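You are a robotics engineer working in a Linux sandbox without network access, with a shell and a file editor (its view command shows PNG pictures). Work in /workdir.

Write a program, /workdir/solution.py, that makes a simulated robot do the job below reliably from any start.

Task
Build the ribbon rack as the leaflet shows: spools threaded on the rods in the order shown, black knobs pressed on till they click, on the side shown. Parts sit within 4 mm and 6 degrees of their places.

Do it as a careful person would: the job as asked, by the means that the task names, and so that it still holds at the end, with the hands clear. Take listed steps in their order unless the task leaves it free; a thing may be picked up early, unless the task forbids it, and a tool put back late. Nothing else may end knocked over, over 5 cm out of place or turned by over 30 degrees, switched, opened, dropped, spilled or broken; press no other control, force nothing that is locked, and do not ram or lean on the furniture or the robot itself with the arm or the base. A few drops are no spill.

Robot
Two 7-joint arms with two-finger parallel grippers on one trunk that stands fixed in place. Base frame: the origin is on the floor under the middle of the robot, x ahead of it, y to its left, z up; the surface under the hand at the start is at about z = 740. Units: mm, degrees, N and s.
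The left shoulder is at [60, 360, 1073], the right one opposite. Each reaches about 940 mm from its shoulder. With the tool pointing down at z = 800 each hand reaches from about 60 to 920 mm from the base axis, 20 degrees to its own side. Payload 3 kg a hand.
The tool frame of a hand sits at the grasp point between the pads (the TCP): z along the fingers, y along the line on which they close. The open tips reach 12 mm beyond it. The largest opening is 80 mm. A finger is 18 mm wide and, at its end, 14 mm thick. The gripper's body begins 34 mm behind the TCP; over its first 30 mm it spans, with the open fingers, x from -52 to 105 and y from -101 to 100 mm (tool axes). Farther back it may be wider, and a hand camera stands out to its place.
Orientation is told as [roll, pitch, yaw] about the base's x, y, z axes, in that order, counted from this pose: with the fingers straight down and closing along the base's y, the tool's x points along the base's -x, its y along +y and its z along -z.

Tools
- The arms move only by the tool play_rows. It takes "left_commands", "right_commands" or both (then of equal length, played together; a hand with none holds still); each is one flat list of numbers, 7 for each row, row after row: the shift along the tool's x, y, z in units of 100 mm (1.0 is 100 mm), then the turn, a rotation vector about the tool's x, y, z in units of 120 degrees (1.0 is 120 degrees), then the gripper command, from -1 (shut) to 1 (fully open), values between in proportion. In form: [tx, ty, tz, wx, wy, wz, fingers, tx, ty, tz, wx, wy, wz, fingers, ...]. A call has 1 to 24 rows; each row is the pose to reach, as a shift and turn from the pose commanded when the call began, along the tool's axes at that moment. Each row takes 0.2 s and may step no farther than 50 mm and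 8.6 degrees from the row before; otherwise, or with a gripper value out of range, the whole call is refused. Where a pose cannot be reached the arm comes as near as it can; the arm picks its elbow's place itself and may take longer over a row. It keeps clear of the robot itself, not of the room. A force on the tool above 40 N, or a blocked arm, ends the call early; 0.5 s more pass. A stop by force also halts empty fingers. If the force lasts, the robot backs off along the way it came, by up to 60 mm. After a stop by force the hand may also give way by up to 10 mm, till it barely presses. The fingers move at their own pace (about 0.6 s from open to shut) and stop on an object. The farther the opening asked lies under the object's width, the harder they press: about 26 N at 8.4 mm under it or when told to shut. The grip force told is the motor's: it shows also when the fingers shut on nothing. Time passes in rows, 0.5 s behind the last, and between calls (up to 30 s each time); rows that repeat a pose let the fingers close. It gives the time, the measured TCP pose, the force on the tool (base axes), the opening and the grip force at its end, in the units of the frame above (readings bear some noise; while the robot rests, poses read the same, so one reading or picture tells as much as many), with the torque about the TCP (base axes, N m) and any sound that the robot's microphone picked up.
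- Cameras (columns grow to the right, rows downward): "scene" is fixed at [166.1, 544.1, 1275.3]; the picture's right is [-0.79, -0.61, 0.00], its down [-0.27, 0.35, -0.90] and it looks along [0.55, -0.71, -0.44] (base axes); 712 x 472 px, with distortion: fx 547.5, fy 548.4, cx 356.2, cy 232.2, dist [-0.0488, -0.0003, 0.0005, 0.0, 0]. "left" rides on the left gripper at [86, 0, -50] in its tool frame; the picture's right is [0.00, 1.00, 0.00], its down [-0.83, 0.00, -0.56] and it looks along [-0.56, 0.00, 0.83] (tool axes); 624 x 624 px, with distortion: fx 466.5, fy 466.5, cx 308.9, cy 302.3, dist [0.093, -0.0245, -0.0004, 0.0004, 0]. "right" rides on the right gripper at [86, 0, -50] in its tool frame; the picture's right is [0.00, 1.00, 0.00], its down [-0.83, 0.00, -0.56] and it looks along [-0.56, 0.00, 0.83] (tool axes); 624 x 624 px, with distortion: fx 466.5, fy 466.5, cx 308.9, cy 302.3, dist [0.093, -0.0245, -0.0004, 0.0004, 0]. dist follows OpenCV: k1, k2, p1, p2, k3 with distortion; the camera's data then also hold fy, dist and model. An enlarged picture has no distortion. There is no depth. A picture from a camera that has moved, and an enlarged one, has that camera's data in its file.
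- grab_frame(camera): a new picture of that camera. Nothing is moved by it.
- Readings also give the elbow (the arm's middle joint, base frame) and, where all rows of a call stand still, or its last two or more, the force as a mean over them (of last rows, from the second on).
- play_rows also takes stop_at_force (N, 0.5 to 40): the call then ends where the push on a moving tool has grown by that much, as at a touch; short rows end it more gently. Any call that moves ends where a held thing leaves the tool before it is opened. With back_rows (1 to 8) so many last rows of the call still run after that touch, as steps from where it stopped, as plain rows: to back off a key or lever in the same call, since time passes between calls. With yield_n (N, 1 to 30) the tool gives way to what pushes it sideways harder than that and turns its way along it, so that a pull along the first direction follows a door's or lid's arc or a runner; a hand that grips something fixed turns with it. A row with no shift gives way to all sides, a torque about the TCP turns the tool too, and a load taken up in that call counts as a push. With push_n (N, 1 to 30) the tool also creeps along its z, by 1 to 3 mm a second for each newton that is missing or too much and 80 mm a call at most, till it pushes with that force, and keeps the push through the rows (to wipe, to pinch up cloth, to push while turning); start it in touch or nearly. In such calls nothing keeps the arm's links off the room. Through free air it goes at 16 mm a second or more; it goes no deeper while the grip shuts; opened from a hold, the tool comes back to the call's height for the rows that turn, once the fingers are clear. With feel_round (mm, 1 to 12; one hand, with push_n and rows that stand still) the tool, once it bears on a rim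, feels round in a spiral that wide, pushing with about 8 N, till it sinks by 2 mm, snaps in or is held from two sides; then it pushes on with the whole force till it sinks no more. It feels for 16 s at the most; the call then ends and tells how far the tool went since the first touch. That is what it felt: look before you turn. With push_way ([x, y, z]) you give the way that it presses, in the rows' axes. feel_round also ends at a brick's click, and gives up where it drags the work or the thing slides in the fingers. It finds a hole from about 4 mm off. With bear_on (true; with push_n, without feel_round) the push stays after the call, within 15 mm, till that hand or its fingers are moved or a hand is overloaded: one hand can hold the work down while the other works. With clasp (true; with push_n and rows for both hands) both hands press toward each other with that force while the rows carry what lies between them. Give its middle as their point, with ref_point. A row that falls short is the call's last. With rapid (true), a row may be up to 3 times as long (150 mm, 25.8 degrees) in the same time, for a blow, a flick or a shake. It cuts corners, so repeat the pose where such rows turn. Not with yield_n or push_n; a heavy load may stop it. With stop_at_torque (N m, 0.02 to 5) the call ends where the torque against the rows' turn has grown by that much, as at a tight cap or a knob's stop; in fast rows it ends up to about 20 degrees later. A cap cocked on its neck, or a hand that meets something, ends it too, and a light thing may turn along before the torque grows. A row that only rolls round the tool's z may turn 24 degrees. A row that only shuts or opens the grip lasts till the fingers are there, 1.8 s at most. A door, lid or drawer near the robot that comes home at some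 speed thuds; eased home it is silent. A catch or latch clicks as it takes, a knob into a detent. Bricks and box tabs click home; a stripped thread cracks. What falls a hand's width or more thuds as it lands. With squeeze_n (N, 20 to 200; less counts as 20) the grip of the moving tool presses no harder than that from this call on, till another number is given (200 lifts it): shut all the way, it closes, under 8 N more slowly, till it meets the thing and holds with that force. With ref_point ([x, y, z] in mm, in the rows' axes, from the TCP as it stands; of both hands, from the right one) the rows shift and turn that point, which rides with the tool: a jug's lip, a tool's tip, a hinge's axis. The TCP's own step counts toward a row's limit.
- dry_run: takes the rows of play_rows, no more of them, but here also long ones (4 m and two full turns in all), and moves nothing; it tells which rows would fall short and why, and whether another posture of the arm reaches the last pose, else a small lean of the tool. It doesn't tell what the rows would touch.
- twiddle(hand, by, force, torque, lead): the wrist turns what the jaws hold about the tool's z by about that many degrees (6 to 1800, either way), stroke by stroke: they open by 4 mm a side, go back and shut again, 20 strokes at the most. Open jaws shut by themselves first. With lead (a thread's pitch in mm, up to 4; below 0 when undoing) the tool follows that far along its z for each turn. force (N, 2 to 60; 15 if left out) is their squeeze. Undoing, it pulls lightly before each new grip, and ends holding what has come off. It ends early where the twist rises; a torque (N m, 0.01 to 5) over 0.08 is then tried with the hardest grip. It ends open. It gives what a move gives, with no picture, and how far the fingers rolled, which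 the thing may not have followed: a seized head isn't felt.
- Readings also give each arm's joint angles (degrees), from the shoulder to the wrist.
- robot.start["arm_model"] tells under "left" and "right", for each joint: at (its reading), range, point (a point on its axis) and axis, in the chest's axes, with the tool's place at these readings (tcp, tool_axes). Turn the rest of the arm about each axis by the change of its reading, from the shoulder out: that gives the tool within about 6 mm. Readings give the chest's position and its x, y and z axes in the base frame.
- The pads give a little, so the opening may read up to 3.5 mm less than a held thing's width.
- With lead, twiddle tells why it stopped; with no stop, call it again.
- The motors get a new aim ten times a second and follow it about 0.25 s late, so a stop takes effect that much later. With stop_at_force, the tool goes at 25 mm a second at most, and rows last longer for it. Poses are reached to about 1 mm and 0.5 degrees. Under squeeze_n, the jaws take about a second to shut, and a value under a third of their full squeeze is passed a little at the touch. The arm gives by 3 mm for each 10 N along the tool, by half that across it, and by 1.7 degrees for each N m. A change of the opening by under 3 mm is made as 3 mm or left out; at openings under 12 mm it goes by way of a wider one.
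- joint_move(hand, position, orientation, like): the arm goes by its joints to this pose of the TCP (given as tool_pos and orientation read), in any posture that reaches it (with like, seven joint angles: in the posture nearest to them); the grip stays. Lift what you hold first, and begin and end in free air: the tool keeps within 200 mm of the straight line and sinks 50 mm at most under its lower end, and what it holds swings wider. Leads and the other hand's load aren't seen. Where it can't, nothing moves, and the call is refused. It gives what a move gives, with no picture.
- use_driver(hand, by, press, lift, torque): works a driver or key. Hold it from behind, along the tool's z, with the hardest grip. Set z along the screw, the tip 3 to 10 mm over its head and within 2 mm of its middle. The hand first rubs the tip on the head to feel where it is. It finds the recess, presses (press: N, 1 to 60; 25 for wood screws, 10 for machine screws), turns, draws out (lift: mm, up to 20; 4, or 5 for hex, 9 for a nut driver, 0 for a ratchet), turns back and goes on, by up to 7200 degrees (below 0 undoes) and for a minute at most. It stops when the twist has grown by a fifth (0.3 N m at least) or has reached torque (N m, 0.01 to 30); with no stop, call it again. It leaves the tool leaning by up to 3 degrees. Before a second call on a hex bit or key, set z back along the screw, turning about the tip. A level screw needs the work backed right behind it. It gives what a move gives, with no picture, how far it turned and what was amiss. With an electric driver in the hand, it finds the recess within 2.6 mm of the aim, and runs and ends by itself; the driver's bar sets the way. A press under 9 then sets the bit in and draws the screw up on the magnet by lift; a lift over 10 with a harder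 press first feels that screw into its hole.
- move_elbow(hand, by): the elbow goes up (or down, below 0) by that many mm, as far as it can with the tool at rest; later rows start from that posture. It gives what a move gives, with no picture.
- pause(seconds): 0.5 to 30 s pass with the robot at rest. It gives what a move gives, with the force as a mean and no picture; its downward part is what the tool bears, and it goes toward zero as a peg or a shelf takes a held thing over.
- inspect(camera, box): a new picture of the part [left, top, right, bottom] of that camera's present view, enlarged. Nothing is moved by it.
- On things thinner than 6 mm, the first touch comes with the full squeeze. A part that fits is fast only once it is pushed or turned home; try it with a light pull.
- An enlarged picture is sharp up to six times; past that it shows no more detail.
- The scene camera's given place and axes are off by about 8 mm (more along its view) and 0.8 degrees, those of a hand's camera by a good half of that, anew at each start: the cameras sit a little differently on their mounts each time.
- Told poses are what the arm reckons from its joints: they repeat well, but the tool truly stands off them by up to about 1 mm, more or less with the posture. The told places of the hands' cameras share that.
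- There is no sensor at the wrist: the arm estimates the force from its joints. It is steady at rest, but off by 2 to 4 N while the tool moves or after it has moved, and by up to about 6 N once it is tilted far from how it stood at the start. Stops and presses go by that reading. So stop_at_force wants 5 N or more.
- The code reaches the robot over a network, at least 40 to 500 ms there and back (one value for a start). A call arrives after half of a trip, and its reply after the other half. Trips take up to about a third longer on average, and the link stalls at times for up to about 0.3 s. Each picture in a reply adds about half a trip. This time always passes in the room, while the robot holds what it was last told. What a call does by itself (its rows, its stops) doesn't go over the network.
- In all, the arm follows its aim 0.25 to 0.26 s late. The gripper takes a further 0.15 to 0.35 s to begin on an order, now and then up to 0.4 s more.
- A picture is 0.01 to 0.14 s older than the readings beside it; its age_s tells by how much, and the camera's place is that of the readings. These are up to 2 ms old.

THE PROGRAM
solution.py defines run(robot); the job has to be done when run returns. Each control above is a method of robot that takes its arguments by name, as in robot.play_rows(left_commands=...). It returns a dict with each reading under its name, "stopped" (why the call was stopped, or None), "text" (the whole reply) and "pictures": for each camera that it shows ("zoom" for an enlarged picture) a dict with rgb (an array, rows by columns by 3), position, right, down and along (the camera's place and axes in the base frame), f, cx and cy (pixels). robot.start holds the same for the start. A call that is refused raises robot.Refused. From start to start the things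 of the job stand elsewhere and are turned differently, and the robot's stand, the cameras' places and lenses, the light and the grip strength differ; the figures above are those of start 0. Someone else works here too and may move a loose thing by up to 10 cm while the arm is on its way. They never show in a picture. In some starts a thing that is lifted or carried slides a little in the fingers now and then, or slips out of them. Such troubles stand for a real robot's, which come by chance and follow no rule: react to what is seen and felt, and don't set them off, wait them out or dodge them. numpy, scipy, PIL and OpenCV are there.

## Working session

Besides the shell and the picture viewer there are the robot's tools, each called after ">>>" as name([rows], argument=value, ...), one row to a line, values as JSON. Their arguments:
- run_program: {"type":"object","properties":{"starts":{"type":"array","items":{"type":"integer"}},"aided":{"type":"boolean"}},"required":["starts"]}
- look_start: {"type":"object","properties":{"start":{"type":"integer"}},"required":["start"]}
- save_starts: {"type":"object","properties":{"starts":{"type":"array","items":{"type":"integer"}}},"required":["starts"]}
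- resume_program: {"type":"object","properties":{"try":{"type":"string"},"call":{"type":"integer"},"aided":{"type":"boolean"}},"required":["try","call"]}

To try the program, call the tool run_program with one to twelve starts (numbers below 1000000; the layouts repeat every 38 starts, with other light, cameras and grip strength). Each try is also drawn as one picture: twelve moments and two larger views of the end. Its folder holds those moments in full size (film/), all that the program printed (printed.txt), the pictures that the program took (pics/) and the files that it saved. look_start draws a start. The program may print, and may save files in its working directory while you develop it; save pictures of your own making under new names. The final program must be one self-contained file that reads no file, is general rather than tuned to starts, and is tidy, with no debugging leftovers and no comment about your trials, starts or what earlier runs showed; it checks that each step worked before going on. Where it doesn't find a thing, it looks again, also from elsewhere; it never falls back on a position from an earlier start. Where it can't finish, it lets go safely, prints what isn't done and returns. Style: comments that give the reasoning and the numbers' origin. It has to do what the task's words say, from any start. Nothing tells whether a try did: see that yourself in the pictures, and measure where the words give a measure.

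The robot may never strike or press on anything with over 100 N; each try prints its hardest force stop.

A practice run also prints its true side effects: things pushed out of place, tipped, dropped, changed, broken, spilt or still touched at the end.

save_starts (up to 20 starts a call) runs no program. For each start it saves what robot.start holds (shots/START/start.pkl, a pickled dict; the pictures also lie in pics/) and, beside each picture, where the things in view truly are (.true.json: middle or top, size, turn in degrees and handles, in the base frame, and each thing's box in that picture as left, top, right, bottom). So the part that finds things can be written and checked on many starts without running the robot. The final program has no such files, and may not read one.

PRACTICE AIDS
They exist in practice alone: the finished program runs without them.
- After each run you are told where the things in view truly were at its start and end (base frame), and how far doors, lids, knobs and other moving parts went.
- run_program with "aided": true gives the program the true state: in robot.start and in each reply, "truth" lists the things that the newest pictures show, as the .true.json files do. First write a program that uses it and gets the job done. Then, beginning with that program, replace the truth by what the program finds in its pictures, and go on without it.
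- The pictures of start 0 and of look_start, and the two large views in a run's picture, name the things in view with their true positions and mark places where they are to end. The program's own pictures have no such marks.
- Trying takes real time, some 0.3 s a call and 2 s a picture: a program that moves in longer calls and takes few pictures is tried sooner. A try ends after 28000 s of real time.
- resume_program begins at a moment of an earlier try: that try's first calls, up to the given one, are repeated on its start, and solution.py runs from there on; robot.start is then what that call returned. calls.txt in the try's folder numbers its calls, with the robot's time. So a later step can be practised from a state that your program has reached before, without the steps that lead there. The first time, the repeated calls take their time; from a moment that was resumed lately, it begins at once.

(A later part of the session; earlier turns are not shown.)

```bash
cd /workdir && cat src/p7_handling.py
```

```text
# --------------------------------------------------------------------------
# Grips
# --------------------------------------------------------------------------

AWKWARD = 7.5       # a grip's cost; plain ones cost under 4, those at the edge of reach up to 7


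@dataclass(eq=False)
class Grip:
    cost: float
    tool: np.ndarray      # the hand's pose in the part's frame
    opening: float
    width: float          # the part's, between the pads
    give: float = 4.5     # the pads give, so the opening may read that much under the width

    @property
    def for_letting_go(self):
        """The fingers need to open less when they begin on the part."""
        return replace(self, opening=min(self.opening, self.width + 7))


def reaching_down(x, tips, yaw, lean):
    """The hand over (x, 0), with its fingertips' lowest corner at this height."""
    depth = 12 * np.cos(np.radians(lean)) + 9 * abs(np.sin(np.radians(lean)))
    return hand_pose((x, 0, tips + depth), yaw, lean)


def side_grips():
    """On solid wood with the palm clear of the tall end, best over the centre of gravity.

    A side that lies on its face can only be taken across its low end, from foot to shoulder.
    """
    grips = [Grip(cost + abs(lean) / 15, hand_pose(point, 0, lean), 34, 12)
             for cost, point in ((0, (13, 0, 93)), (4, (49, 0, 101)))
             for lean in (0, 10, 20, -10, -20, -30)]
    for (cost, x, width), roll, yaw, lean, tips in itertools.product(
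            ((0, -19, 69.3), (2, -45, 66)), (90, -90), (0, 180), (0, 20, -20, 40, -40), (2, 5)):
        tool = shift(z=width / 2) @ turn('x', roll) @ reaching_down(x, tips - 6, yaw, lean)
        grips.append(Grip(AWKWARD + cost + abs(lean) / 20 + tips / 2, tool, OPEN, width))
    return grips


def rail_grips():
    """Best taken toward its end under the camera, which then shows whether it has slid.

    The fingertips stay 2 mm above the mat.  The other grips only serve to get a rail out of
    a tight place (by its top edge, near an end, with the hand keeled over) or when it has toppled.
    """
    grips = []
    for x, lean, keel, (opening, tips) in itertools.product(
            (-12, 0, -28, 15, 30, -45, 45, -70, 70), (0, 14, 26, -15, -30, -42), (0, 12, -12),
            ((28, 2), (20, 2), (24, 14.2))):
        makeshift = (tips > 2) + (keel != 0) + (abs(x) > 30)
        cost = abs(lean) / 20 + abs(x + 12) / 20 + 3 * (x > 0) + (opening < 26)
        tips += abs(keel) / 12 * (1.5 + opening / 10)
        if not (keel and lean not in (0, -30)):
            tool = shift(z=tips) @ turn('x', keel) @ reaching_down(x, 0, 0, lean)
            grips.append(Grip(cost + AWKWARD * makeshift, tool, opening, 12))
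    for (roll, width, height), x, lean, spare in itertools.product(
            ((90, 20, 12), (-90, 20, 12), (180, 12, 20)), (45, -45, 0, 72, -72),
            (0, 20, -20, -40), (16, 8)):
        tool = shift(z=10) @ turn('x', roll) @ reaching_down(x, 2 - height / 2, 0, lean)
        cost = AWKWARD + abs(lean) / 20 + abs(abs(x) - 45) / 15 + (spare < 10)
        grips.append(Grip(cost, tool, width + spare, width))
    return grips


def spool_grips():
    """Across the rim, the fingertips 2.5 mm above its lower face.

    The steep leans turn a spool that has landed on its edge flat again.
    """
    return [Grip(abs(lean) / 25 + (opening < 70) + 3 * (abs(lean) > 30),
                 reaching_down(0, 2.5 - SPOOL_HEIGHT / 2, 90, lean), opening, 2 * SPOOL_RADIUS)
            for lean in (0, 12, 22, -15, -30, -45, -60, -75) for opening in (74, 65)]


def knob_grips():
    """Across the head, as deep as the ground allows, from any angle to the knob's axis.

    A lying knob has to be turned upright; at 50 degrees both ends of the way share that turn.
    Grips on its two ends or over its corners only serve to get it out of a tight place.
    """
    grips = [Grip(abs(abs(angle) - 50) / 40 + (angle < 0) + cost + (depth - 2.5) / 8,
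                  shift(z=8) @ turn('z', 90) @ turn('y', -angle) @ shift(z=-depth), opening, 24)
             for angle in range(-170, 181, 10) for depth in (2.5, 4.5, 6.5)
             for cost, opening in ((0, 40), (1, 32), (3, 28.5))]
    for (yaw, z, width), sign, half, lean, tips in itertools.product(
            ((0, 16, 32), (22, 16, 38), (45, 16, 38), (67, 7.5, 26)), (1, -1), (0, 180),
            (0, 20, -20, 40, -40, -55, -68), (-9, -3)):
        tool = shift(z=z) @ turn('x', 90) @ reaching_down(0, tips, sign * yaw + half, lean)
        cost = AWKWARD + abs(lean) / 20 + (tips > -9) + (yaw > 0)
        grips += [Grip(cost, tool, width + 9, width, 10)] if yaw or sign > 0 else []
    return grips


def rod_grips():
    """Across the spools near the middle; held by an end, a loaded rod droops out of the pads.

    Best with a pad on two spools, which keeps the rod from tilting in their holes.
    """
    return [Grip(cost + abs(abs(lean) - 90) / 20 + (lean > 0) + depth / 4 + (opening < 70),
                 hand_pose((0, 0, z), 90, lean) @ shift(z=-depth), opening, 2 * SPOOL_RADIUS)
            for cost, z in ((0, 92), (0.3, 72), (2.5, 112), (2.5, 52))
            for lean in (-90, -75, -60, -105, 90, 75, 105) for depth in (1, 5)
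            for opening in (72, 65)]


GRIPS = {kind: sorted(grips(), key=lambda grip: grip.cost) for kind, grips in (
    ('side', side_grips), ('rail', rail_grips), ('spool', spool_grips), ('knob', knob_grips),
    ('loaded rod', rod_grips))}
ROLLS = {'knob': (0, 15, -15, 30, -30), 'spool': (0, 20, -20),
         'loaded rod': (0, 20, -20, 35, -35, 48, -48)}


def likenesses(kind, at):
    """The poses that a part at this one cannot be told from, each with a cost for gripping so.

    Grips on round parts close along x, so on a lying part x is best kept level.
    """
    if kind in BOARDS:
        return [(0, at)] if kind == 'side' else [(0, at), (0, at @ turn('z', 180))]
    axis = at[:3, 2]
    if abs(axis[2]) > 0.7:
        axes = [-axis if kind == 'spool' and axis[2] < 0 else axis]
        spins = [(0, spin) for spin in range(0, 360, 15)]
    else:
        axes = [axis, -axis] if kind == 'spool' else [axis]
        spins = [(abs(roll) / 30, roll + half) for roll in ROLLS[kind] for half in (0, 180)]
    return [(cost, axis_pose(at[:3, 3], axis) @ turn('z', spin))
            for cost, spin in spins for axis in axes]


# --------------------------------------------------------------------------
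# Choosing a grip
# --------------------------------------------------------------------------

HOVER = 75.0        # this far back from a grip, the camera looks right at it
CLOSE = 40.0        # and from here the fingertips are still above the parts that lie flat
LIFT = 35.0         # clears a stand, a holder and the parts that lie flat

# How an arm gets to a part and away with it: its posture drawn back along the fingers, its
# posture with the part lifted, and the shift that lifts it.
Station = namedtuple('Station', 'cost back above lift')
Choice = namedtuple('Choice', 'cost part at arm grip station', defaults=[None] * 5)


def hand_gap(tool, end, opening, things):
    """The hand's least gap to the things, up to 15 mm, on the straight way from a grip."""
    gap = 15.0
    for share in (0, 0.2, 0.4, 0.7, 1):
        if gap > 0:
            gap = min(gap, hand_clearance(blend(tool, end, share), opening, things))
    return gap


def fingers_gap(tool, opening, things):
    """The same for the way along the fingers."""
    return hand_gap(tool, tool @ shift(z=-HOVER), opening, things)


class Grasping(Stock):
    """Finds the grips that serve at both ends of a part's way."""

    def __init__(self, robot):
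        super().__init__(robot)
        self.failed = []      # the tool's poses in the grips that went wrong

    def above_ground(self, *but):
        return [thing for thing in self.things(*but) if thing.kind not in GROUND]

    def station(self, arm, part, at, grip, rise, extra=(), other_joints=None):
        """Can the arm grip the part at this pose, coming along the fingers, and lift it?"""
        tool, around = at @ grip.tool, self.above_ground(part) + [*extra]
        ground = [thing for thing in self.furniture if thing.kind in GROUND]
        itself = Thing(part.kind, at)
        caution = arm.caution
        if tool[2, 2] > 0.3 or hand_clearance(tool, grip.opening, ground + [itself]) < 1.2 * caution:
            return None
        postures = list(arm.choices(tool, arm.joints, int(3 / caution)))
        gap_in = fingers_gap(tool, grip.opening, around) if postures else 0
        if gap_in < 2 * caution:
            return None
        lifts = [shift(z=rise)]
        # Under the ledge, or at the edge of reach, a free part may yet come out along the fingers.
        slanting = tool[:3, 2] * rise / min(tool[2, 2], -0.5)
        if all(clearance(itself.skin + share * slanting, 0, around) > 2 for share in (0, 0.5, 1)):
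            lifts.append(shift(*slanting))
        other_joints = arm.partner.parked if other_joints is None else other_joints
        for detour, lift in enumerate(lifts):
            gap = min(gap_in, hand_gap(tool, lift @ tool, grip.width, around))
            for joints in postures if gap > 2 * caution else ():
                way = [joints] + [arm.follow(joints, end)
                                  for end in (tool @ shift(z=-HOVER), lift @ tool)]
                if all(q is not None and
                       self.arm_gap(arm, q, ground + around, other_joints) > 8 * caution for q in way):
                    cost = np.mean([arm.awkwardness(q) for q in way]) + 3 * (1 - gap / 15) ** 2
                    return Station(cost + detour + self.mistrust(tool), *way[1:], lift)
        return None

    def mistrust(self, tool):
        """A grip like one that has failed costs more, so that another is tried."""
        changes = [untwist(inv(tool) @ failed) for failed in self.failed]
        return 2.5 * sum(np.abs(change).max() < 20 for change in changes)

    def best_station(self, arm, part, grip, places, rise, limit=np.inf, extra=()):
        """The easiest of some places (cost, pose) for a part so held, if any is under the limit."""
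        best = Choice(limit)
        for cost, at in sorted(((cost + more, at) for cost, place in places
                                for more, at in likenesses(part.kind, place)),
                               key=lambda place: place[0]):
            station = cost < best.cost - 0.3 and self.station(arm, part, at, grip, rise, extra)
            if station and cost + station.cost < best.cost:
                best = Choice(cost + station.cost, part, at, arm, grip, station)
        return best if best.arm else Choice(np.inf)

    def placing(self, part, places, rise):
        """A function that tells what it costs an arm to bring the part there with a grip."""
        return functools.cache(lambda arm, grip: self.best_station(
            arm, part, grip.for_letting_go, places, rise).cost)

    def best_grip(self, part, onward, extra=()):
        """The easiest way to take the part, given the cost of going on with each grip."""
        best = Choice(np.inf)
        for grip, arm in itertools.product(GRIPS[part.kind], self.arms):
            taking = self.best_station(arm, part, grip, [(grip.cost, part.at)], LIFT, best.cost,
                                       extra)
            if taking.arm and taking.cost + onward(arm, grip) < best.cost:
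                best = taking._replace(cost=taking.cost + onward(arm, grip))
        return best

    def is_stuck(self, part):
        return self.best_grip(part, lambda arm, grip: 0).arm is None

    def counter_grips(self, part, arm, grip, placing):
        """How the other hand could take a board so held and place it, as (grip, likeness)."""
        for other, (_, like) in itertools.product(GRIPS[part.kind], likenesses(part.kind, shift())):
            tool = like @ other.tool
            if (other.cost < AWKWARD
                    and fingers_gap(tool, other.opening, hand_things(grip.tool, grip.width)) > 5
                    and fingers_gap(grip.tool, grip.opening, hand_things(tool, other.width)) > 5
                    and placing(arm.partner, other) < np.inf):
                yield other, like

    def best_meeting(self, giver, placing):
        """Where in mid-air a board is best passed on: the giver's posture, the taker's choice.

        The choice's pose counts from the board's own, which may yet change a little.
        """
        part, taker, things = giver.held, giver.partner, self.things()
        grips = list(itertools.islice(self.counter_grips(part, giver, giver.grip, placing), 5))
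        posture, best = None, Choice(np.inf)
        # Low and beside the rack is best, in case it falls again.
        for (cost, y, z), yaw, roll in itertools.product(
                ((0, 230, 130), (0, -230, 130), (1, 200, 210), (1, -200, 210), (3, 0, 250)),
                range(0, 360, 30), range(0, 360, 45)):
            at = (self.mat.at @ flat_pose(-130, y, z, yaw) @ turn('x', roll)
                  @ shift(*-middle_of(part.kind)))
            tool = at @ inv(part.place)
            for joints in giver.choices(tool, giver.joints, 2) if tool[2, 2] < 0.2 else ():
                own = cost + giver.awkwardness(joints)
                if (own > best.cost or self.gap_at(giver, joints, things) < 15
                        or giver.follow(joints, tool @ shift(z=-HOVER)) is None):
                    continue
                for grip, like in grips:
                    station = self.station(taker, part, at @ like, grip, 0,
                                           hand_things(tool, giver.gap), joints)
                    total = own + grip.cost + placing(taker, grip) + (station or Choice(np.inf)).cost
                    if total < best.cost:
                        posture, best = joints, Choice(total, part, like, taker, grip, station)
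        return posture, best

    def free_places(self, part, keep_out=()):
        """Where the part could lie on the mat, as (cost, pose), roomy places first."""
        around, places = self.above_ground(part) + [*keep_out], []
        # One hand cannot turn a board over, so it stays the way up that it is or was taken.
        up = -inv(part.place)[:3, 2] if part.carrier in self.arms else part.at[2, :3]
        roll = 90 * round(heading(up[:0:-1]) / 90) if part.kind in BOARDS else 0
        yaws = {'spool': [0], 'rail': range(0, 360, 30)}.get(part.kind, range(0, 360, 45))
        for x, y in itertools.product(range(-190, 60, 26), range(-338, 339, 26)):
            p = carry(self.mat.at, (x, y, 0))
            for yaw in yaws if clearance(p[None] + [0, 0, 10], 0, around) > 25 else ():
                at = resting(part.kind, p, yaw, roll)
                points = carry(at, SKINS[part.kind][::3])
                gap = clearance(points, 0, around, 60)
                outermost = points[[*points[:, :2].argmin(0), *points[:, :2].argmax(0)]]
                if gap > 10 and all(self.level_at(point) == MAT_Z for point in outermost):
                    places.append((4 * (1 - gap / 60) + np.linalg.norm(p - part.middle) / 300, at))
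        return sorted(places, key=lambda place: place[0])


# --------------------------------------------------------------------------
# Picking up and putting down
# --------------------------------------------------------------------------

TOUCH = 10.0        # N; well over what the arm's force reading errs by while it moves
TRIES = 8


class Handling(Grasping):
    """Carries parts without losing track of how they lie in the fingers."""

    def approach(self, choice):
        """Bring the opened fingers before the part."""
        arm, opening = choice.arm, choice.grip.opening
        choice.part.at = choice.at
        if arm.gap > opening + 3:
            arm.set_fingers(opening)
        self.failed.append(choice.at @ choice.grip.tool)      # till the way there has worked
        self.travel(arm, choice.station.back)
        self.failed.pop()
        if arm.gap < opening - 3:
            arm.set_fingers(opening)

    def advance(self, arm, part, tool, short=0.0):
        """Move the fingers up to so far short of a grip, feeling for anything in their way."""
        goal = tool @ shift(z=-short)
        if (arm.play(goal, step=25, stop_at_force=TOUCH, rest=1)
                or np.linalg.norm(arm.tool[:3, 3] - goal[:3, 3]) > 3):
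            self.give_up(arm, tool, f'the fingers met something on their way to the {part.name}')

    def give_up(self, arm, tool, why):
        self.failed.append(tool)
        arm.glide(tool @ shift(z=-HOVER), step=15)
        raise Trouble(why)

    def shut_on(self, arm, part, grip):
        arm.set_fingers(0)
        if not -grip.give < arm.gap - grip.width < 1.5:
            arm.set_fingers(grip.opening)
            self.give_up(arm, arm.aim, f'the fingers did not shut squarely on the {part.name}')
        part.join(arm)
        arm.held, arm.grip, arm.held_gap = part, grip, arm.gap

    def pick(self, choice):
        """Take a part and lift it."""
        _, part, _, arm, grip, station = choice
        log('pick', part.name, arm.side, 'cost', round(choice.cost, 1), untwist(grip.tool).round(), grip.opening, 'tool z', (choice.at @ grip.tool)[:3, 2].round(2), 't', arm.reading['t'])  #DBG
        self.park(arm.partner)
        part.haunts['taken from'] = part.at
        self.approach(choice)
        # Someone may move things at any time, so look on arrival and again just short of the part.
        for short, doubt in ((CLOSE, 1.0), (0, 0.4)):
            view, planned = arm.look(), part.at @ grip.tool
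            if not self.confirm(part, view, doubt * np.array(SPREADS[part.kind])):
                self.failed.append(planned)
                self.lose(part)
                self.take_stock(view)
                raise Trouble(f'the {part.name} is not where it was')
            self.take_stock(view, part)
            tool = part.at @ grip.tool
            if (np.abs(untwist(inv(planned) @ tool)).max() > 10
                    or fingers_gap(tool, grip.opening, self.above_ground(part)) < 0.5):
                raise Trouble(f'the {part.name} does not lie as it seemed to')
            self.advance(arm, part, tool, short)
        self.shut_on(arm, part, grip)
        if arm.rows(self.way_out(arm, station.lift)):
            raise Trouble(f'the {part.name} met something as it was lifted')
        self.check_hold(arm, arm.look())

    def way_out(self, arm, lift):
        """The poses by which a part is lifted.

        A rod that is held upright by its spools hangs loose in them, so it is tipped over in the
        same move, as far as there is room; best so that the fingers come to point down.
        """
        way = [blend(arm.aim, lift @ arm.aim, k / 3) for k in (1, 2, 3)]
        if arm.held.kind != 'loaded rod' or abs(arm.held.at[2, 2]) < 0.9:
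            return way
        things, down = self.obstacles(arm), -np.sign(arm.aim[2, 0])
        for count, (axis, sign) in itertools.product(
                (7, 5, 3), (('y', down), ('z', 1), ('z', -1), ('y', -down))):
            poses = [raised(way[-1] @ turn(axis, 7.5 * k * sign), 4 * k)
                     for k in range(1, count + 1)]
            joints = arm.joints
            if all((joints := arm.follow(joints, T)) is not None
                   and self.gap_at(arm, joints, things) > 5 for T in poses):
                log('TIP', count, axis, sign * down)  #DBG
                return way + poses
        log('TIP none')  #DBG
        return way

    def hand_over(self, giver, placing):
        """Pass a board to the other hand, which can then stand it upright."""
        posture, choice = self.best_meeting(giver, placing)
        _, part, like, taker, grip, _ = choice
        if taker is None:
            raise Trouble(f'the {giver.held.name} cannot be passed to the other hand')
        log('hand over', part.name, 'cost', round(choice.cost, 1), untwist(grip.tool).round(), 'at', giver.links(posture)[0][:3, 2:].T.round(2).tolist())  #DBG
        self.travel(giver, posture)
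        self.check_hold(giver, giver.look())
        self.approach(choice._replace(at=part.at @ like))
        self.advance(taker, part, part.at @ grip.tool)
        self.shut_on(taker, part, grip)
        self.let_go(giver)
        self.check_hold(taker, taker.look())
        self.park(giver)
        return taker

    def find(self, parts, home):
        """Those of the parts whose places are known, after looking for the others."""
        for part in parts:
            part.haunts['bound for'] = home
            if part in self.astray:
                self.seek(part)
        if all(part in self.astray for part in parts):
            raise Trouble(f'the {parts[0].name} is nowhere to be seen')
        return [part for part in parts if part in self.parts]

    def fetch(self, parts, places, rise):
        """Get one of the parts into a hand that can take it to one of the places."""
        placings = {part: self.placing(part, places, rise) for part in parts}

        def worth(part):
            def onward(arm, grip):
                cost = placings[part](arm, grip)
                if cost == np.inf and part.kind in BOARDS:
                    if any(self.counter_grips(part, arm, grip, placings[part])):
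                        return 2 * AWKWARD
                return cost
            return self.best_grip(part, onward)

        for arm in self.arms:
            if arm.held and arm.held not in parts:
                self.lay_down(arm)
        if not any(arm.held for arm in self.arms):
            self.pick(self.choose(parts, worth))
        arm = next(arm for arm in self.arms if arm.held)
        if arm.held.kind in BOARDS and placings[arm.held](arm, arm.grip) == np.inf:
            return self.hand_over(arm, placings[arm.held])
        return arm

    def choose(self, parts, worth):
        """The best grip.  An awkward one is a risk too, so first make room if that helps much."""
        for last in (False, False, False, True):
            choices = {part: worth(part) for part in parts if part in self.parts}
            order = sorted(choices, key=lambda part: choices[part].cost)
            best = choices[order[0]] if order else Choice(np.inf)
            log('costs', [round(float(c.cost), 2) for c in choices.values()])  #DBG
            if last or best.cost < AWKWARD or not any(
                    self.make_room(part, worth, best.cost - 3) for part in order):
                break
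        if best.arm is None:
            for part in order if parts[0].kind in SMALL_PARTS else ():
                self.lose(part)      # it may not lie as it seemed to, so look for it anew
            raise Trouble(f'no grip takes the {parts[0].name} to its place')
        return best

    def make_room(self, part, worth, limit):
        """Move the part, or a neighbour, so that its worth (a cost) gets under the limit."""
        if part.kind in SMALL_PARTS and self.move_aside(part, worth, limit):
            return True
        stuck = self.is_stuck(part)
        for other in self.things(part):
            if (other.kind in SMALL_PARTS and not other.carrier
                    and clearance(other.skin, 0, [part], 100) < 100):
                self.parts.remove(other)
                helps = not self.is_stuck(part) and (stuck or worth(part).cost < limit)
                self.parts.append(other)
                if helps and self.move_aside(other, keep_out=[Thing('elbow room', part.at)]):
                    return True
        return False

    def move_aside(self, part, worth=None, limit=np.inf, keep_out=()):
        """Lay the part down elsewhere, if that brings its worth under the limit."""
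        if self.is_stuck(part):
            return False
        before, places = part.at, []
        for count, (cost, part.at) in enumerate(self.free_places(part, keep_out)[:40]):
            later = worth(part).cost if worth else 0
            places += [(cost + later, part.at)] if later < limit else []
            if len(places) == 10 or count == 15 and not places:
                break
        part.at = before
        choice = self.best_grip(part, self.placing(part, places, LIFT))
        log('aside', part.name, len(places), round(choice.cost, 2))  #DBG
        if choice.arm:
            self.pick(choice)
            self.put_down(choice.arm, places)
        return choice.arm is not None

    def put_down(self, arm, places):
        part, at = arm.held, self.bring(arm, places, LIFT)
        view = arm.look()
        self.check_hold(arm, view)
        self.take_stock(view)
        if not self.best_station(arm, part, arm.present_grip, [(0, at)], LIFT).arm:
            raise Trouble(f'the place for the {part.name} is no longer free')
        self.hold_at(arm, blend(part.at, at, 0.7), step=15, stop_at_force=TOUCH)
        self.hold_at(arm, raised(at, -1.5), step=3, stop_at_force=TOUCH)
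        self.let_go(arm)
        part.at = at
        if not self.confirm(part, arm.look()):
            self.lose(part)

    def lay_down(self, arm):
        """Get rid of the held part: at a free place or, failing that, right under the hand."""
        part = arm.held
        places = self.free_places(part)[:40]
        if self.best_station(arm, part, arm.present_grip, places, LIFT).arm:
            self.put_down(arm, places)
        else:
            self.hold_at(arm, raised(part.at, BENCH_Z - part.skin[:, 2].min()), stop_at_force=7)
            self.let_go(arm)
            self.lose(part)

    def hold_at(self, arm, at, **options):
        """Move the held part to this pose; tells whether it met something on the way."""
        return arm.play(at @ inv(arm.held.place), rest=1, **options)

    def check_hold(self, arm, view):
        """See how the part lies in the fingers now; it may have slid or turned on the pads."""
        part, before = arm.held, arm.held.place
        # The pads leave a part free to slide along the tool's x and z, and to turn about its y.
        spreads = (2, 0.7, 2, 0.5, 2, 0.5), (7, 0.7, 7, 1, 12, 1)
        if part.kind in BOARDS and abs(before[1, 1]) > 0.7:      # edge-on, that does not show
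            spreads = [(0.02, 0.7, 0.02, 0.5, 0.02, 0.5)]
        for spread in spreads:
            edges = fit(part, view, [], spread, view.tool)
            log('   hold', part.name, 'support', round(edges.support, 2), 'share', round(edges.share, 2), 'moved', untwist(part.place @ inv(before)).round(2))  #DBG
            if edges.support > 0.5:
                return
            part.place = before

    def tie(self, view):
        """Each arm errs by about 1 mm, so shift a view till it shows the rack where it is known."""
        known = self.base.at
        if self.confirm(self.base, view, (1.5, 1.5, 1.5, 0.2, 0.2, 0.4)):
            view.tool = known @ inv(self.base.at) @ view.tool
        self.base.at = known
        return view

    def watch(self, arm):
        """Have the other camera look at a held board's face, which shows how far it has slid."""
        part, before = arm.held, arm.held.place
        yaws = [heading(arm.tool[:3, 1]) + half + aside
                for aside in (0, 25, -25, 45, -45, 60, -60) for half in (0, 180)]
        views = itertools.chain(*(self.views_of(part.middle, distance, yaws, (55, 45, 68))
                                  for distance in (280, 380)))
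        for view in itertools.islice(views, 1):
            edges = fit(part, self.tie(view), self.in_the_way(), (6, 0.3, 4, 0.1, 3, 0.1), arm.tool)
            log('   WATCH', part.name, 'support', round(edges.support, 2), 'share', round(edges.share, 2), 'moved', untwist(part.place @ inv(before)).round(2))  #DBG
            if edges.support < LIKELY:
                part.place = before

    def bring(self, arm, places, rise):
        """Carry the held part to above the easiest of the places, and return its pose there."""
        best = self.best_station(arm, arm.held, arm.present_grip, places, rise)
        if best.arm is None:
            raise Trouble(f'as it lies in the fingers, the {arm.held.name} cannot reach its place')
        self.travel(arm, best.station.above)
        return best.at

    def let_go(self, arm):
        """Open the fingers and draw them back."""
        if arm.held.carrier is arm:
            arm.held.join(None)
        arm.held = None
        arm.set_fingers(arm.grip.for_letting_go.opening)
        arm.glide(arm.aim @ shift(z=-HOVER), step=15)

    def recover(self, lay_down):
        """Get the hands clear after trouble, and find out where a part that fell has gone."""
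        fallen = []
        for arm in self.arms:
            arm.wait(1.5)      # lets the fingers shut and a fallen part come to rest
            if arm.has_dropped:
                fallen.append(arm.held)
                self.lose(arm.held)
                arm.held = None
                arm.set_fingers(arm.gap + 12)      # in case a corner of it is still caught
            self.get_clear(arm)
        for part in fallen:
            self.seek(part)
        for arm in self.arms:
            if arm.held and lay_down:
                self.lay_down(arm)

    def persist(self, step, *args):
        """Repeat a step, which checks its own result, till it is done."""
        for attempt in range(TRIES):
            try:
                if attempt:      # a part that has failed twice gets a new grip
                    self.recover(lay_down=attempt % 2 == 0)
                return step(*args)
            except Trouble as trouble:
                print(f'Trouble: {trouble}.')
                log('TROUBLE', trouble)  #DBG
                last = trouble
        raise last
```

```bash
cd /workdir && cat src/p8_steps.py
```

```text
# --------------------------------------------------------------------------
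# The leaflet's steps
# --------------------------------------------------------------------------

# How far the rack may stand from where it was last seen, after being worked on.
NUDGED = (1.5, 1.5, 0.4, 0.1, 0.1, 0.5)
# The arms reach all of the rack only with the base's front edge drawn up to the rods' holders,
# which begin at -156 on the mat.
WORKING_EDGE = -152.0
FIRM = 32.0            # N; push fits take up to 25, and the force reading errs by some
# No finger fits between a rod's spools and the rail beside them, so a rod is let go in or just
# over the mouths of its notches: so far toward the rack's low end, and so high.
ROD_RELEASES = ((0, 12), (2, 17), (4, 21), (6, 26), (7, 31), (8, 36), (8, 41))
# Where to feel for a rod's tip, whose bevel forgives a good millimetre: a lattice that reaches
# farthest along the camera's line of sight (x), since a picture tells range worst.
FEELERS = sorted(((1.8 * (i + j / 2), 1.56 * j, 0) for i in range(-4, 5) for j in range(-2, 3)),
                 key=lambda offset: np.hypot(offset[0], 1.5 * offset[1]))[:17]


def is_home(part, at):
    """The task allows 4 mm and 6 degrees, and a picture errs a little.

    A loaded rod is harder to see, but it has no play: an end that is out lies 19 mm too high.
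    """
    return part.is_at(at, *((6, 5) if part.kind == 'loaded rod' else (3.2, 4.5)))


class Builder(Handling):
    def build(self, parts, carrier, place, set_in):
        """Have one of the parts set in at its place, unless one lies there; check the result."""
        home = carrier.at @ place
        parts = self.find([part for part in parts if part.carrier in (None, *self.arms)
                           or is_home(part, home)], home)
        there = [part for part in parts
                 if part.carrier not in self.arms and is_home(part, home)]
        astride = [part for part in parts      # in the way of any other
                   if clearance(part.skin, 0, [Thing(part.kind, home)]) < 10]
        part = there[0] if there else set_in(astride or parts, carrier, place)
        part.join(None)
        (self.see_in_rack if carrier is self.base else self.see_on_rod)(part, carrier, place)
        part.join(carrier)

    def height_left(self, arm, at):
        """How far the held part is above this pose."""
        return arm.held.at[2, 3] - at[2, 3]

    def sight_rack(self, arm):
        """See the held part and the rack in one picture, so that the arm's errors cancel."""
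        view = arm.look()
        self.check_hold(arm, view)
        self.see_rack(view)

    def see_rack(self, view):
        base = self.base
        before = base.at = flat_pose(*base.at[:2, 3], MAT_Z, heading(base.at[:3, 0]))
        if all(self.confirm(base, view, spread) is False for spread in (NUDGED, None)):
            views = itertools.chain([view], self.overviews(self.arms))
            if not any(self.find_base(view, heading(before[:3, 0])) for view in views):
                raise Trouble('the base is nowhere to be seen')
            if not base.is_at(before, 3, 3):
                raise Trouble('the base has been moved')

    def see_in_rack(self, part, base, place):
        """Look at the rack from aslant, and from more sides while the part's fit is in doubt."""
        turns = (50, -50, 90, -90, 20, -20) if part.kind == 'side' else (0, 45, -45, 90, -90, 20)
        yaws, start = np.add(turns, heading(base.at[:3, 0])), inv(base.at) @ part.at
        views, support = [], 1
        for doubt, view in zip((1.5, 4, 8), self.views_of(part.middle, 230, yaws)):
            (self.tie if views else self.see_rack)(view)
            views.append(view)
            part.at = base.at @ start
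            support = joint_support(
                fit_views(part, views, self.in_the_way(), np.repeat([doubt, doubt / 2], 3)))
            log('FIT', part.name, len(views), 'support', round(support, 2), untwist(inv(base.at @ place) @ part.at).round(1), is_home(part, base.at @ place), truth_of(view.arm, part.name[-3:]))  #DBG
            if support > FALLEN and is_home(part, base.at @ place):
                return
        part.witnesses = views
        if support <= FALLEN:
            self.lose(part)
        raise Trouble(f'the {part.name} is not seen to have gone home')

    # ---- steps 1 and 2

    def working_pose(self):
        """The base squared to the mat, the way it lies; it looks the same from both ends."""
        yaw = 90 * round(heading((inv(self.mat.at) @ self.base.at)[:3, 0]) / 90)
        return self.mat.at @ flat_pose(WORKING_EDGE + (87 if yaw % 180 else 102), 0, 0, yaw)

    def clear_working_place(self):
        """Move away what lies where the base is to go, or could not be taken beside the rack."""
        for part in list(self.astray):
            self.seek(part)
        goal = self.working_pose()
        swept = [Thing('base', blend(self.base.at, goal, k / 2)) for k in range(3)]
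        to_come = swept[-1:] + [Thing('loaded rod', rod.at) for rod in self.rods]
        to_come += [Thing('side', goal @ place) for place in SIDE_PLACES.values()]
        to_come += [Thing('rail', goal @ place) for place in RAIL_PLACES.values()]
        for part in [part for part in self.parts if part.kind in SMALL_PARTS]:
            top = self.rods[0].at @ (KNOB_PLACE if part.kind == 'knob' else shift(z=ROD_LENGTH))
            placing = self.placing(part, [(0, top)], LIFT)

            def worth(part):
                return self.best_grip(part, placing, to_come)

            if part not in self.parts:
                continue
            if clearance(part.skin, 0, swept) < 22:
                self.move_aside(part, keep_out=swept + to_come)
            elif part.kind != 'rail' and clearance(part.skin, 0, to_come, 120) < 120:
                cost = worth(part).cost
                log('later', part.name, round(cost, 1))  #DBG
                if cost > AWKWARD:
                    self.move_aside(part, worth, cost - 3, swept + to_come)

    def sides_in_order(self):
        """The first side goes into the base where it lies, the second at the working place."""
        slots = self.base.at @ SIDE_PLACES['right'], self.working_pose() @ SIDE_PLACES['left']
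        return min(itertools.permutations(self.named('side')), key=lambda sides: sum(
            min(self.best_grip(side, self.placing(side, [(0, slot)], 50)).cost, 4 * AWKWARD)
            + np.linalg.norm(side.middle - slot[:3, 3]) / 200 for side, slot in zip(sides, slots)))

    def set_side(self, sides, base, place):
        """A slot is only 1 mm longer than a side, so set one corner in first and then level it."""
        arm = self.fetch(sides, [(0, base.at @ place)], 50)
        side = arm.held
        self.bring(arm, [(0, base.at @ place)], 50)
        self.sight_rack(arm)

        def tip(x, z, angle, across=0, step=2):
            corner = base.at @ place @ shift(x - 90, across, z)
            return self.hold_at(arm, corner @ turn('y', -angle) @ shift(x=90), step=step,
                                stop_at_force=TOUCH)

        # The side's foot is tapered and forgives 2.3 mm across the slot.
        for attempt, (inset, across) in enumerate(((6, 0), (10, 0), (10, 3), (10, -3))):
            tip(inset, 22, 3.5, step=20)
            self.sight_rack(arm)
            if attempt == 1:
                self.watch(arm)
            if not (tip(inset, 18, 3.5, across) or tip(inset, 8.5, 3.5, across)):
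                tip(3 - inset, 8.5, 3.5, across)      # up to the slot's end
                x = carry(inv(base.at @ place) @ side.at, (-90, 0, 0))[0] + 90
                if not tip(x, 8, 0, across):
                    tip(x, -6, 0, across)
            left = self.height_left(arm, base.at @ place)
            log('SIDE left', inset, across, round(left, 1))  #DBG
            if left < 6:      # on the slot's rim it would stand 14 high
                break
            arm.glide(raised(arm.tool, 24 - left), step=10)
        else:
            raise Trouble('the side does not go into its slot')
        self.slide_base(arm)
        self.let_go(arm)
        side.at = base.at @ place
        return side

    def slide_base(self, arm):
        """The side in its slot serves as a handle to bring the base to the working place."""
        self.see_rack(arm.look())
        goal, held = self.working_pose(), inv(self.base.at) @ arm.tool
        if not self.base.is_at(goal, 6, 2):
            try:
                arm.play(raised(goal @ held, 1), step=4, turn_step=1.5, rest=1, stop_at_force=20)
            finally:
                self.base.at = arm.tool @ inv(held)
            log('SLIDE', untwist(inv(goal) @ self.base.at).round(1))  #DBG

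    # ---- step 3

    def across_sides(self, place):
        """Move a place that spans the rack to suit the sides, which have play in their slots."""
        x, _, z = place[:3, 3]
        ends = [carry(side.place, (x, 0, z - SLOT_FLOOR)) for side in self.named('side')]
        right, left = sorted(ends, key=lambda end: end[1])
        middle = (left + right) / 2
        return flat_pose(*middle[:2], 0, heading(left - right) - 90) @ shift(x=-x) @ place

    def set_rail(self, rails, base, place):
        arm = self.fetch(rails, [(0, base.at @ place)], 35)
        rail, place = arm.held, inv(base.at) @ self.bring(arm, [(0, base.at @ place)], 35)
        self.sight_rack(arm)
        # The bevels forgive 1.5 mm either way, so steps of 2 miss nothing.
        for attempt, offset in enumerate([(0, 0), (0, 0), (0, 2), (0, -2), (2, 0), (-2, 0)]):
            if attempt < 2:
                self.hold_at(arm, raised(base.at @ place, 19), step=15, stop_at_force=TOUCH)
                self.sight_rack(arm)
            if attempt == 1:
                self.watch(arm)
            seat = base.at @ shift(*offset) @ self.across_sides(place)
            if not self.hold_at(arm, raised(seat, 12), step=10, stop_at_force=TOUCH):
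                self.hold_at(arm, raised(seat, -8), step=2, stop_at_force=TOUCH)
            left = self.height_left(arm, seat)
            log('RAIL left', offset, round(left, 1))  #DBG
            if abs(left) < 2.5:      # caught on an edge it would stand 6 to 8 high
                break
            arm.glide(raised(arm.tool, 16 - min(left, 6)), step=10)
            if left < 0:
                self.lay_down(arm)
                raise Trouble('the rail has sunk past its seat')
        else:      # left alone it may yet drop in, or else it shows what is amiss
            self.hold_at(arm, base.at @ self.across_sides(place), step=2, stop_at_force=TOUCH)
        self.let_go(arm)
        rail.at = base.at @ self.across_sides(place)
        return rail

    # ---- steps 4 and 5

    def lower_onto(self, arm, rod, place, above, below):
        """Lower the held part from above the rod's tip to just under its place on the rod."""
        for count, offset in enumerate(FEELERS[:1] + FEELERS):
            if count < 2:
                view = arm.look()
                self.check_hold(arm, view)
                self.confirm(rod, view, (1.5, 1.5, 0.7, 0.4, 0.4, 0.01))
            sight = turn('z', heading(rod.middle - view.pose[:3, 3]))
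            goal = shift(*carry(sight, offset)) @ rod.at @ place
            self.hold_at(arm, raised(goal, above), step=20)
            self.hold_at(arm, raised(goal, -below), step=3, stop_at_force=7)
            left = self.height_left(arm, goal)
            log('ONTO', arm.held.name, np.round(offset, 1), round(left, 1))  #DBG
            if left < 5:
                return
            arm.glide(raised(arm.tool, above + 3 + 10 * (count == 0) - left), step=15)
        raise Trouble(f'the {arm.held.name} does not go on the rod')

    def see_on_rod(self, part, rod, place):
        """Check that a part which was let go has come to lie at its place on the rod."""
        near = self.nearest_arms(part.middle)[0]
        views = itertools.chain([near.look()], self.views_of(part.middle, 200, (0, 40, -40)))
        for view in itertools.islice(views, 3):
            there = self.confirm(part, view, (1.2, 1.2, 2, 1, 1, 0.01))
            there, part.at = there and part.is_at(rod.at @ place, 5, 10), rod.at @ place
            if there:
                return
        self.lose(part)
        raise Trouble(f'the {part.name} is not on the rod')

    def thread(self, spools, rod, place):
        """Slide a spool down the rod as far as the palm allows, and let it sink from there."""
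        low = max(ROD_LENGTH - 32, place[2, 3] + 1)
        clear, places = ROD_LENGTH + 15 - low, [(0, rod.at @ shift(z=low))]
        arm = self.fetch(spools, places, clear + 40)
        spool = arm.held
        self.lower_onto(arm, rod, inv(rod.at) @ self.bring(arm, places, clear + 40), clear, 0)
        self.let_go(arm)
        spool.at = rod.at @ place
        return spool

    def set_knob(self, knobs, rod, place):
        """The socket slides freely over the rod's last 11 mm, but for the very last one."""
        places = [(0, rod.at @ place)]
        arm = self.fetch(knobs, places, 35)
        knob, place = arm.held, inv(rod.at) @ self.bring(arm, places, 35)
        self.robot.heard.clear()
        self.lower_onto(arm, rod, place, 15, 2)
        self.let_go(arm)
        knob.at = rod.at @ place
        return knob

    def press_knob(self, rod):
        """Push with the shut fingertips, since a knob slides in the grip from about 18 N on."""
        top = carry(rod.at, (0, 0, LOADED_LENGTH))
        poses = [hand_pose(top + (0, 0, 12 + CLOSE), yaw) for yaw in (0, 30, -30, 60, -60)]
        for arm in self.nearest_arms(top):
            if not self.has_clicked() and self.go_to(arm, poses):
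                arm.set_fingers(0)
                above = arm.aim
                arm.glide(above @ shift(z=CLOSE - 4), step=20, stop_at_force=TOUCH)
                # The arm gives by 3 mm for each 10 N.
                arm.play(above @ shift(z=CLOSE + 14), step=1, stop_at_force=FIRM)
                log('PRESS', arm.tool[2, 3] - 12 - top[2], arm.reading[arm.side + '_force'], self.robot.heard)  #DBG
                arm.glide(above, step=20)
                break
        if not self.has_clicked():
            raise Trouble('the knob has not clicked')
        # From here on rod, spools and knob are one part.
        self.parts = [part for part in self.parts if part.carrier is not rod]
        rod.kind = rod.name = 'loaded rod'

    def has_clicked(self):
        return any(word in sound for sound in self.robot.heard for word in ('snap', 'click'))

    def lay_rod(self, rods, base, place):
        places = [((up - 12) / 8, base.at @ shift(-forward, 0, up) @ place)
                  for forward, up in ROD_RELEASES]
        arm = self.fetch(rods, places, 75)
        rod, release = arm.held, inv(base.at) @ self.bring(arm, places, 75)
        lift = rod.at[:3, 3] - carry(base.at, release[:3, 3])
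        # The flanges' bevels lead the necks into the notches from 3 mm to either side.
        for along in (0, 2.5, -2.5):
            for share in (0.6, 0.3, 0):
                self.sight_rack(arm)
                goal = base.at @ shift(y=along) @ self.across_sides(release)
                if self.hold_at(arm, shift(*share * lift) @ goal, step=8 if share else 3,
                                stop_at_force=7):
                    break
            left = self.height_left(arm, goal)
            log('ROD left', along, round(left, 1), release[:3, 3].round(1), lift.round())  #DBG
            if left < 6:
                break
            arm.glide(shift(*lift / 2) @ arm.tool, step=10)
        else:
            raise Trouble('the rod has not found its notches')
        self.let_go(arm)
        rod.at = base.at @ self.across_sides(place)
        return rod

    # ---- the whole job

    def steps(self):
        """The steps in the leaflet's order, as (what it is, method, arguments)."""
        # If the base lies crosswise, its right slot is the nearer one.
        frame = [(f'the {which} side', self.build, ([side], self.base, place, self.set_side))
                 for (which, place), side in zip(SIDE_PLACES.items(), self.sides_in_order())]
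        frame += [(f'the {which} rail', self.build,
                   (self.named('rail'), self.base, place, self.set_rail))
                  for which, place in RAIL_PLACES.items()]
        # Once the sides have left their stands, parts that were hemmed in can be moved too.
        clearing = ('making room', self.clear_working_place, ())
        steps = [clearing, *frame[:2], clearing, *frame[2:]]
        for (which, colours), rod in zip(SPOOL_ORDER.items(), self.rods):
            for count, colour in enumerate(colours):
                place = shift(z=KNOB_LENGTH + SPOOL_HEIGHT * (count + 0.5))
                steps.append((f'the {colour} spool', self.build,
                              (self.named(colour), rod, place, self.thread)))
            steps += [(f'setting the {which} knob on', self.build,
                       (self.named('knob'), rod, KNOB_PLACE, self.set_knob)),
                      (f'pressing the {which} knob home', self.press_knob, (rod,)),
                      (f'the {which} rod', self.build,
                       ([rod], self.base, ROD_PLACES[which], self.lay_rod))]
            frame.append(steps[-1])
        # Later work may have disturbed earlier work, so go over the rack once more.
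        return steps + [('checking ' + name, *step) for name, *step in frame[:-1]]

    def finish(self):
        """Put down whatever is still held, and take both hands away from the work."""
        self.recover(lay_down=True)
        for arm in self.arms:
            self.park(arm)


def run(robot):
    builder = Builder(robot)
    left_to_do = ['the whole rack']
    try:
        builder.persist(builder.first_look)
        steps = builder.steps()
        left_to_do = [name for name, _, _ in steps]
        builder._order = [steps[k][2][0][0] for k in (1, 2)]; checkpoint(builder, 0)  #DBG
        for _, step, arguments in steps:
            builder.persist(step, *arguments)
            left_to_do.pop(0)
            checkpoint(builder, len(steps) - len(left_to_do))  #DBG
    except Trouble:
        print('Not done:', ', '.join(left_to_do) + '.')
    try:
        builder.persist(builder.finish)
    except Trouble:
        print('Not done: taking the hands away.')
```

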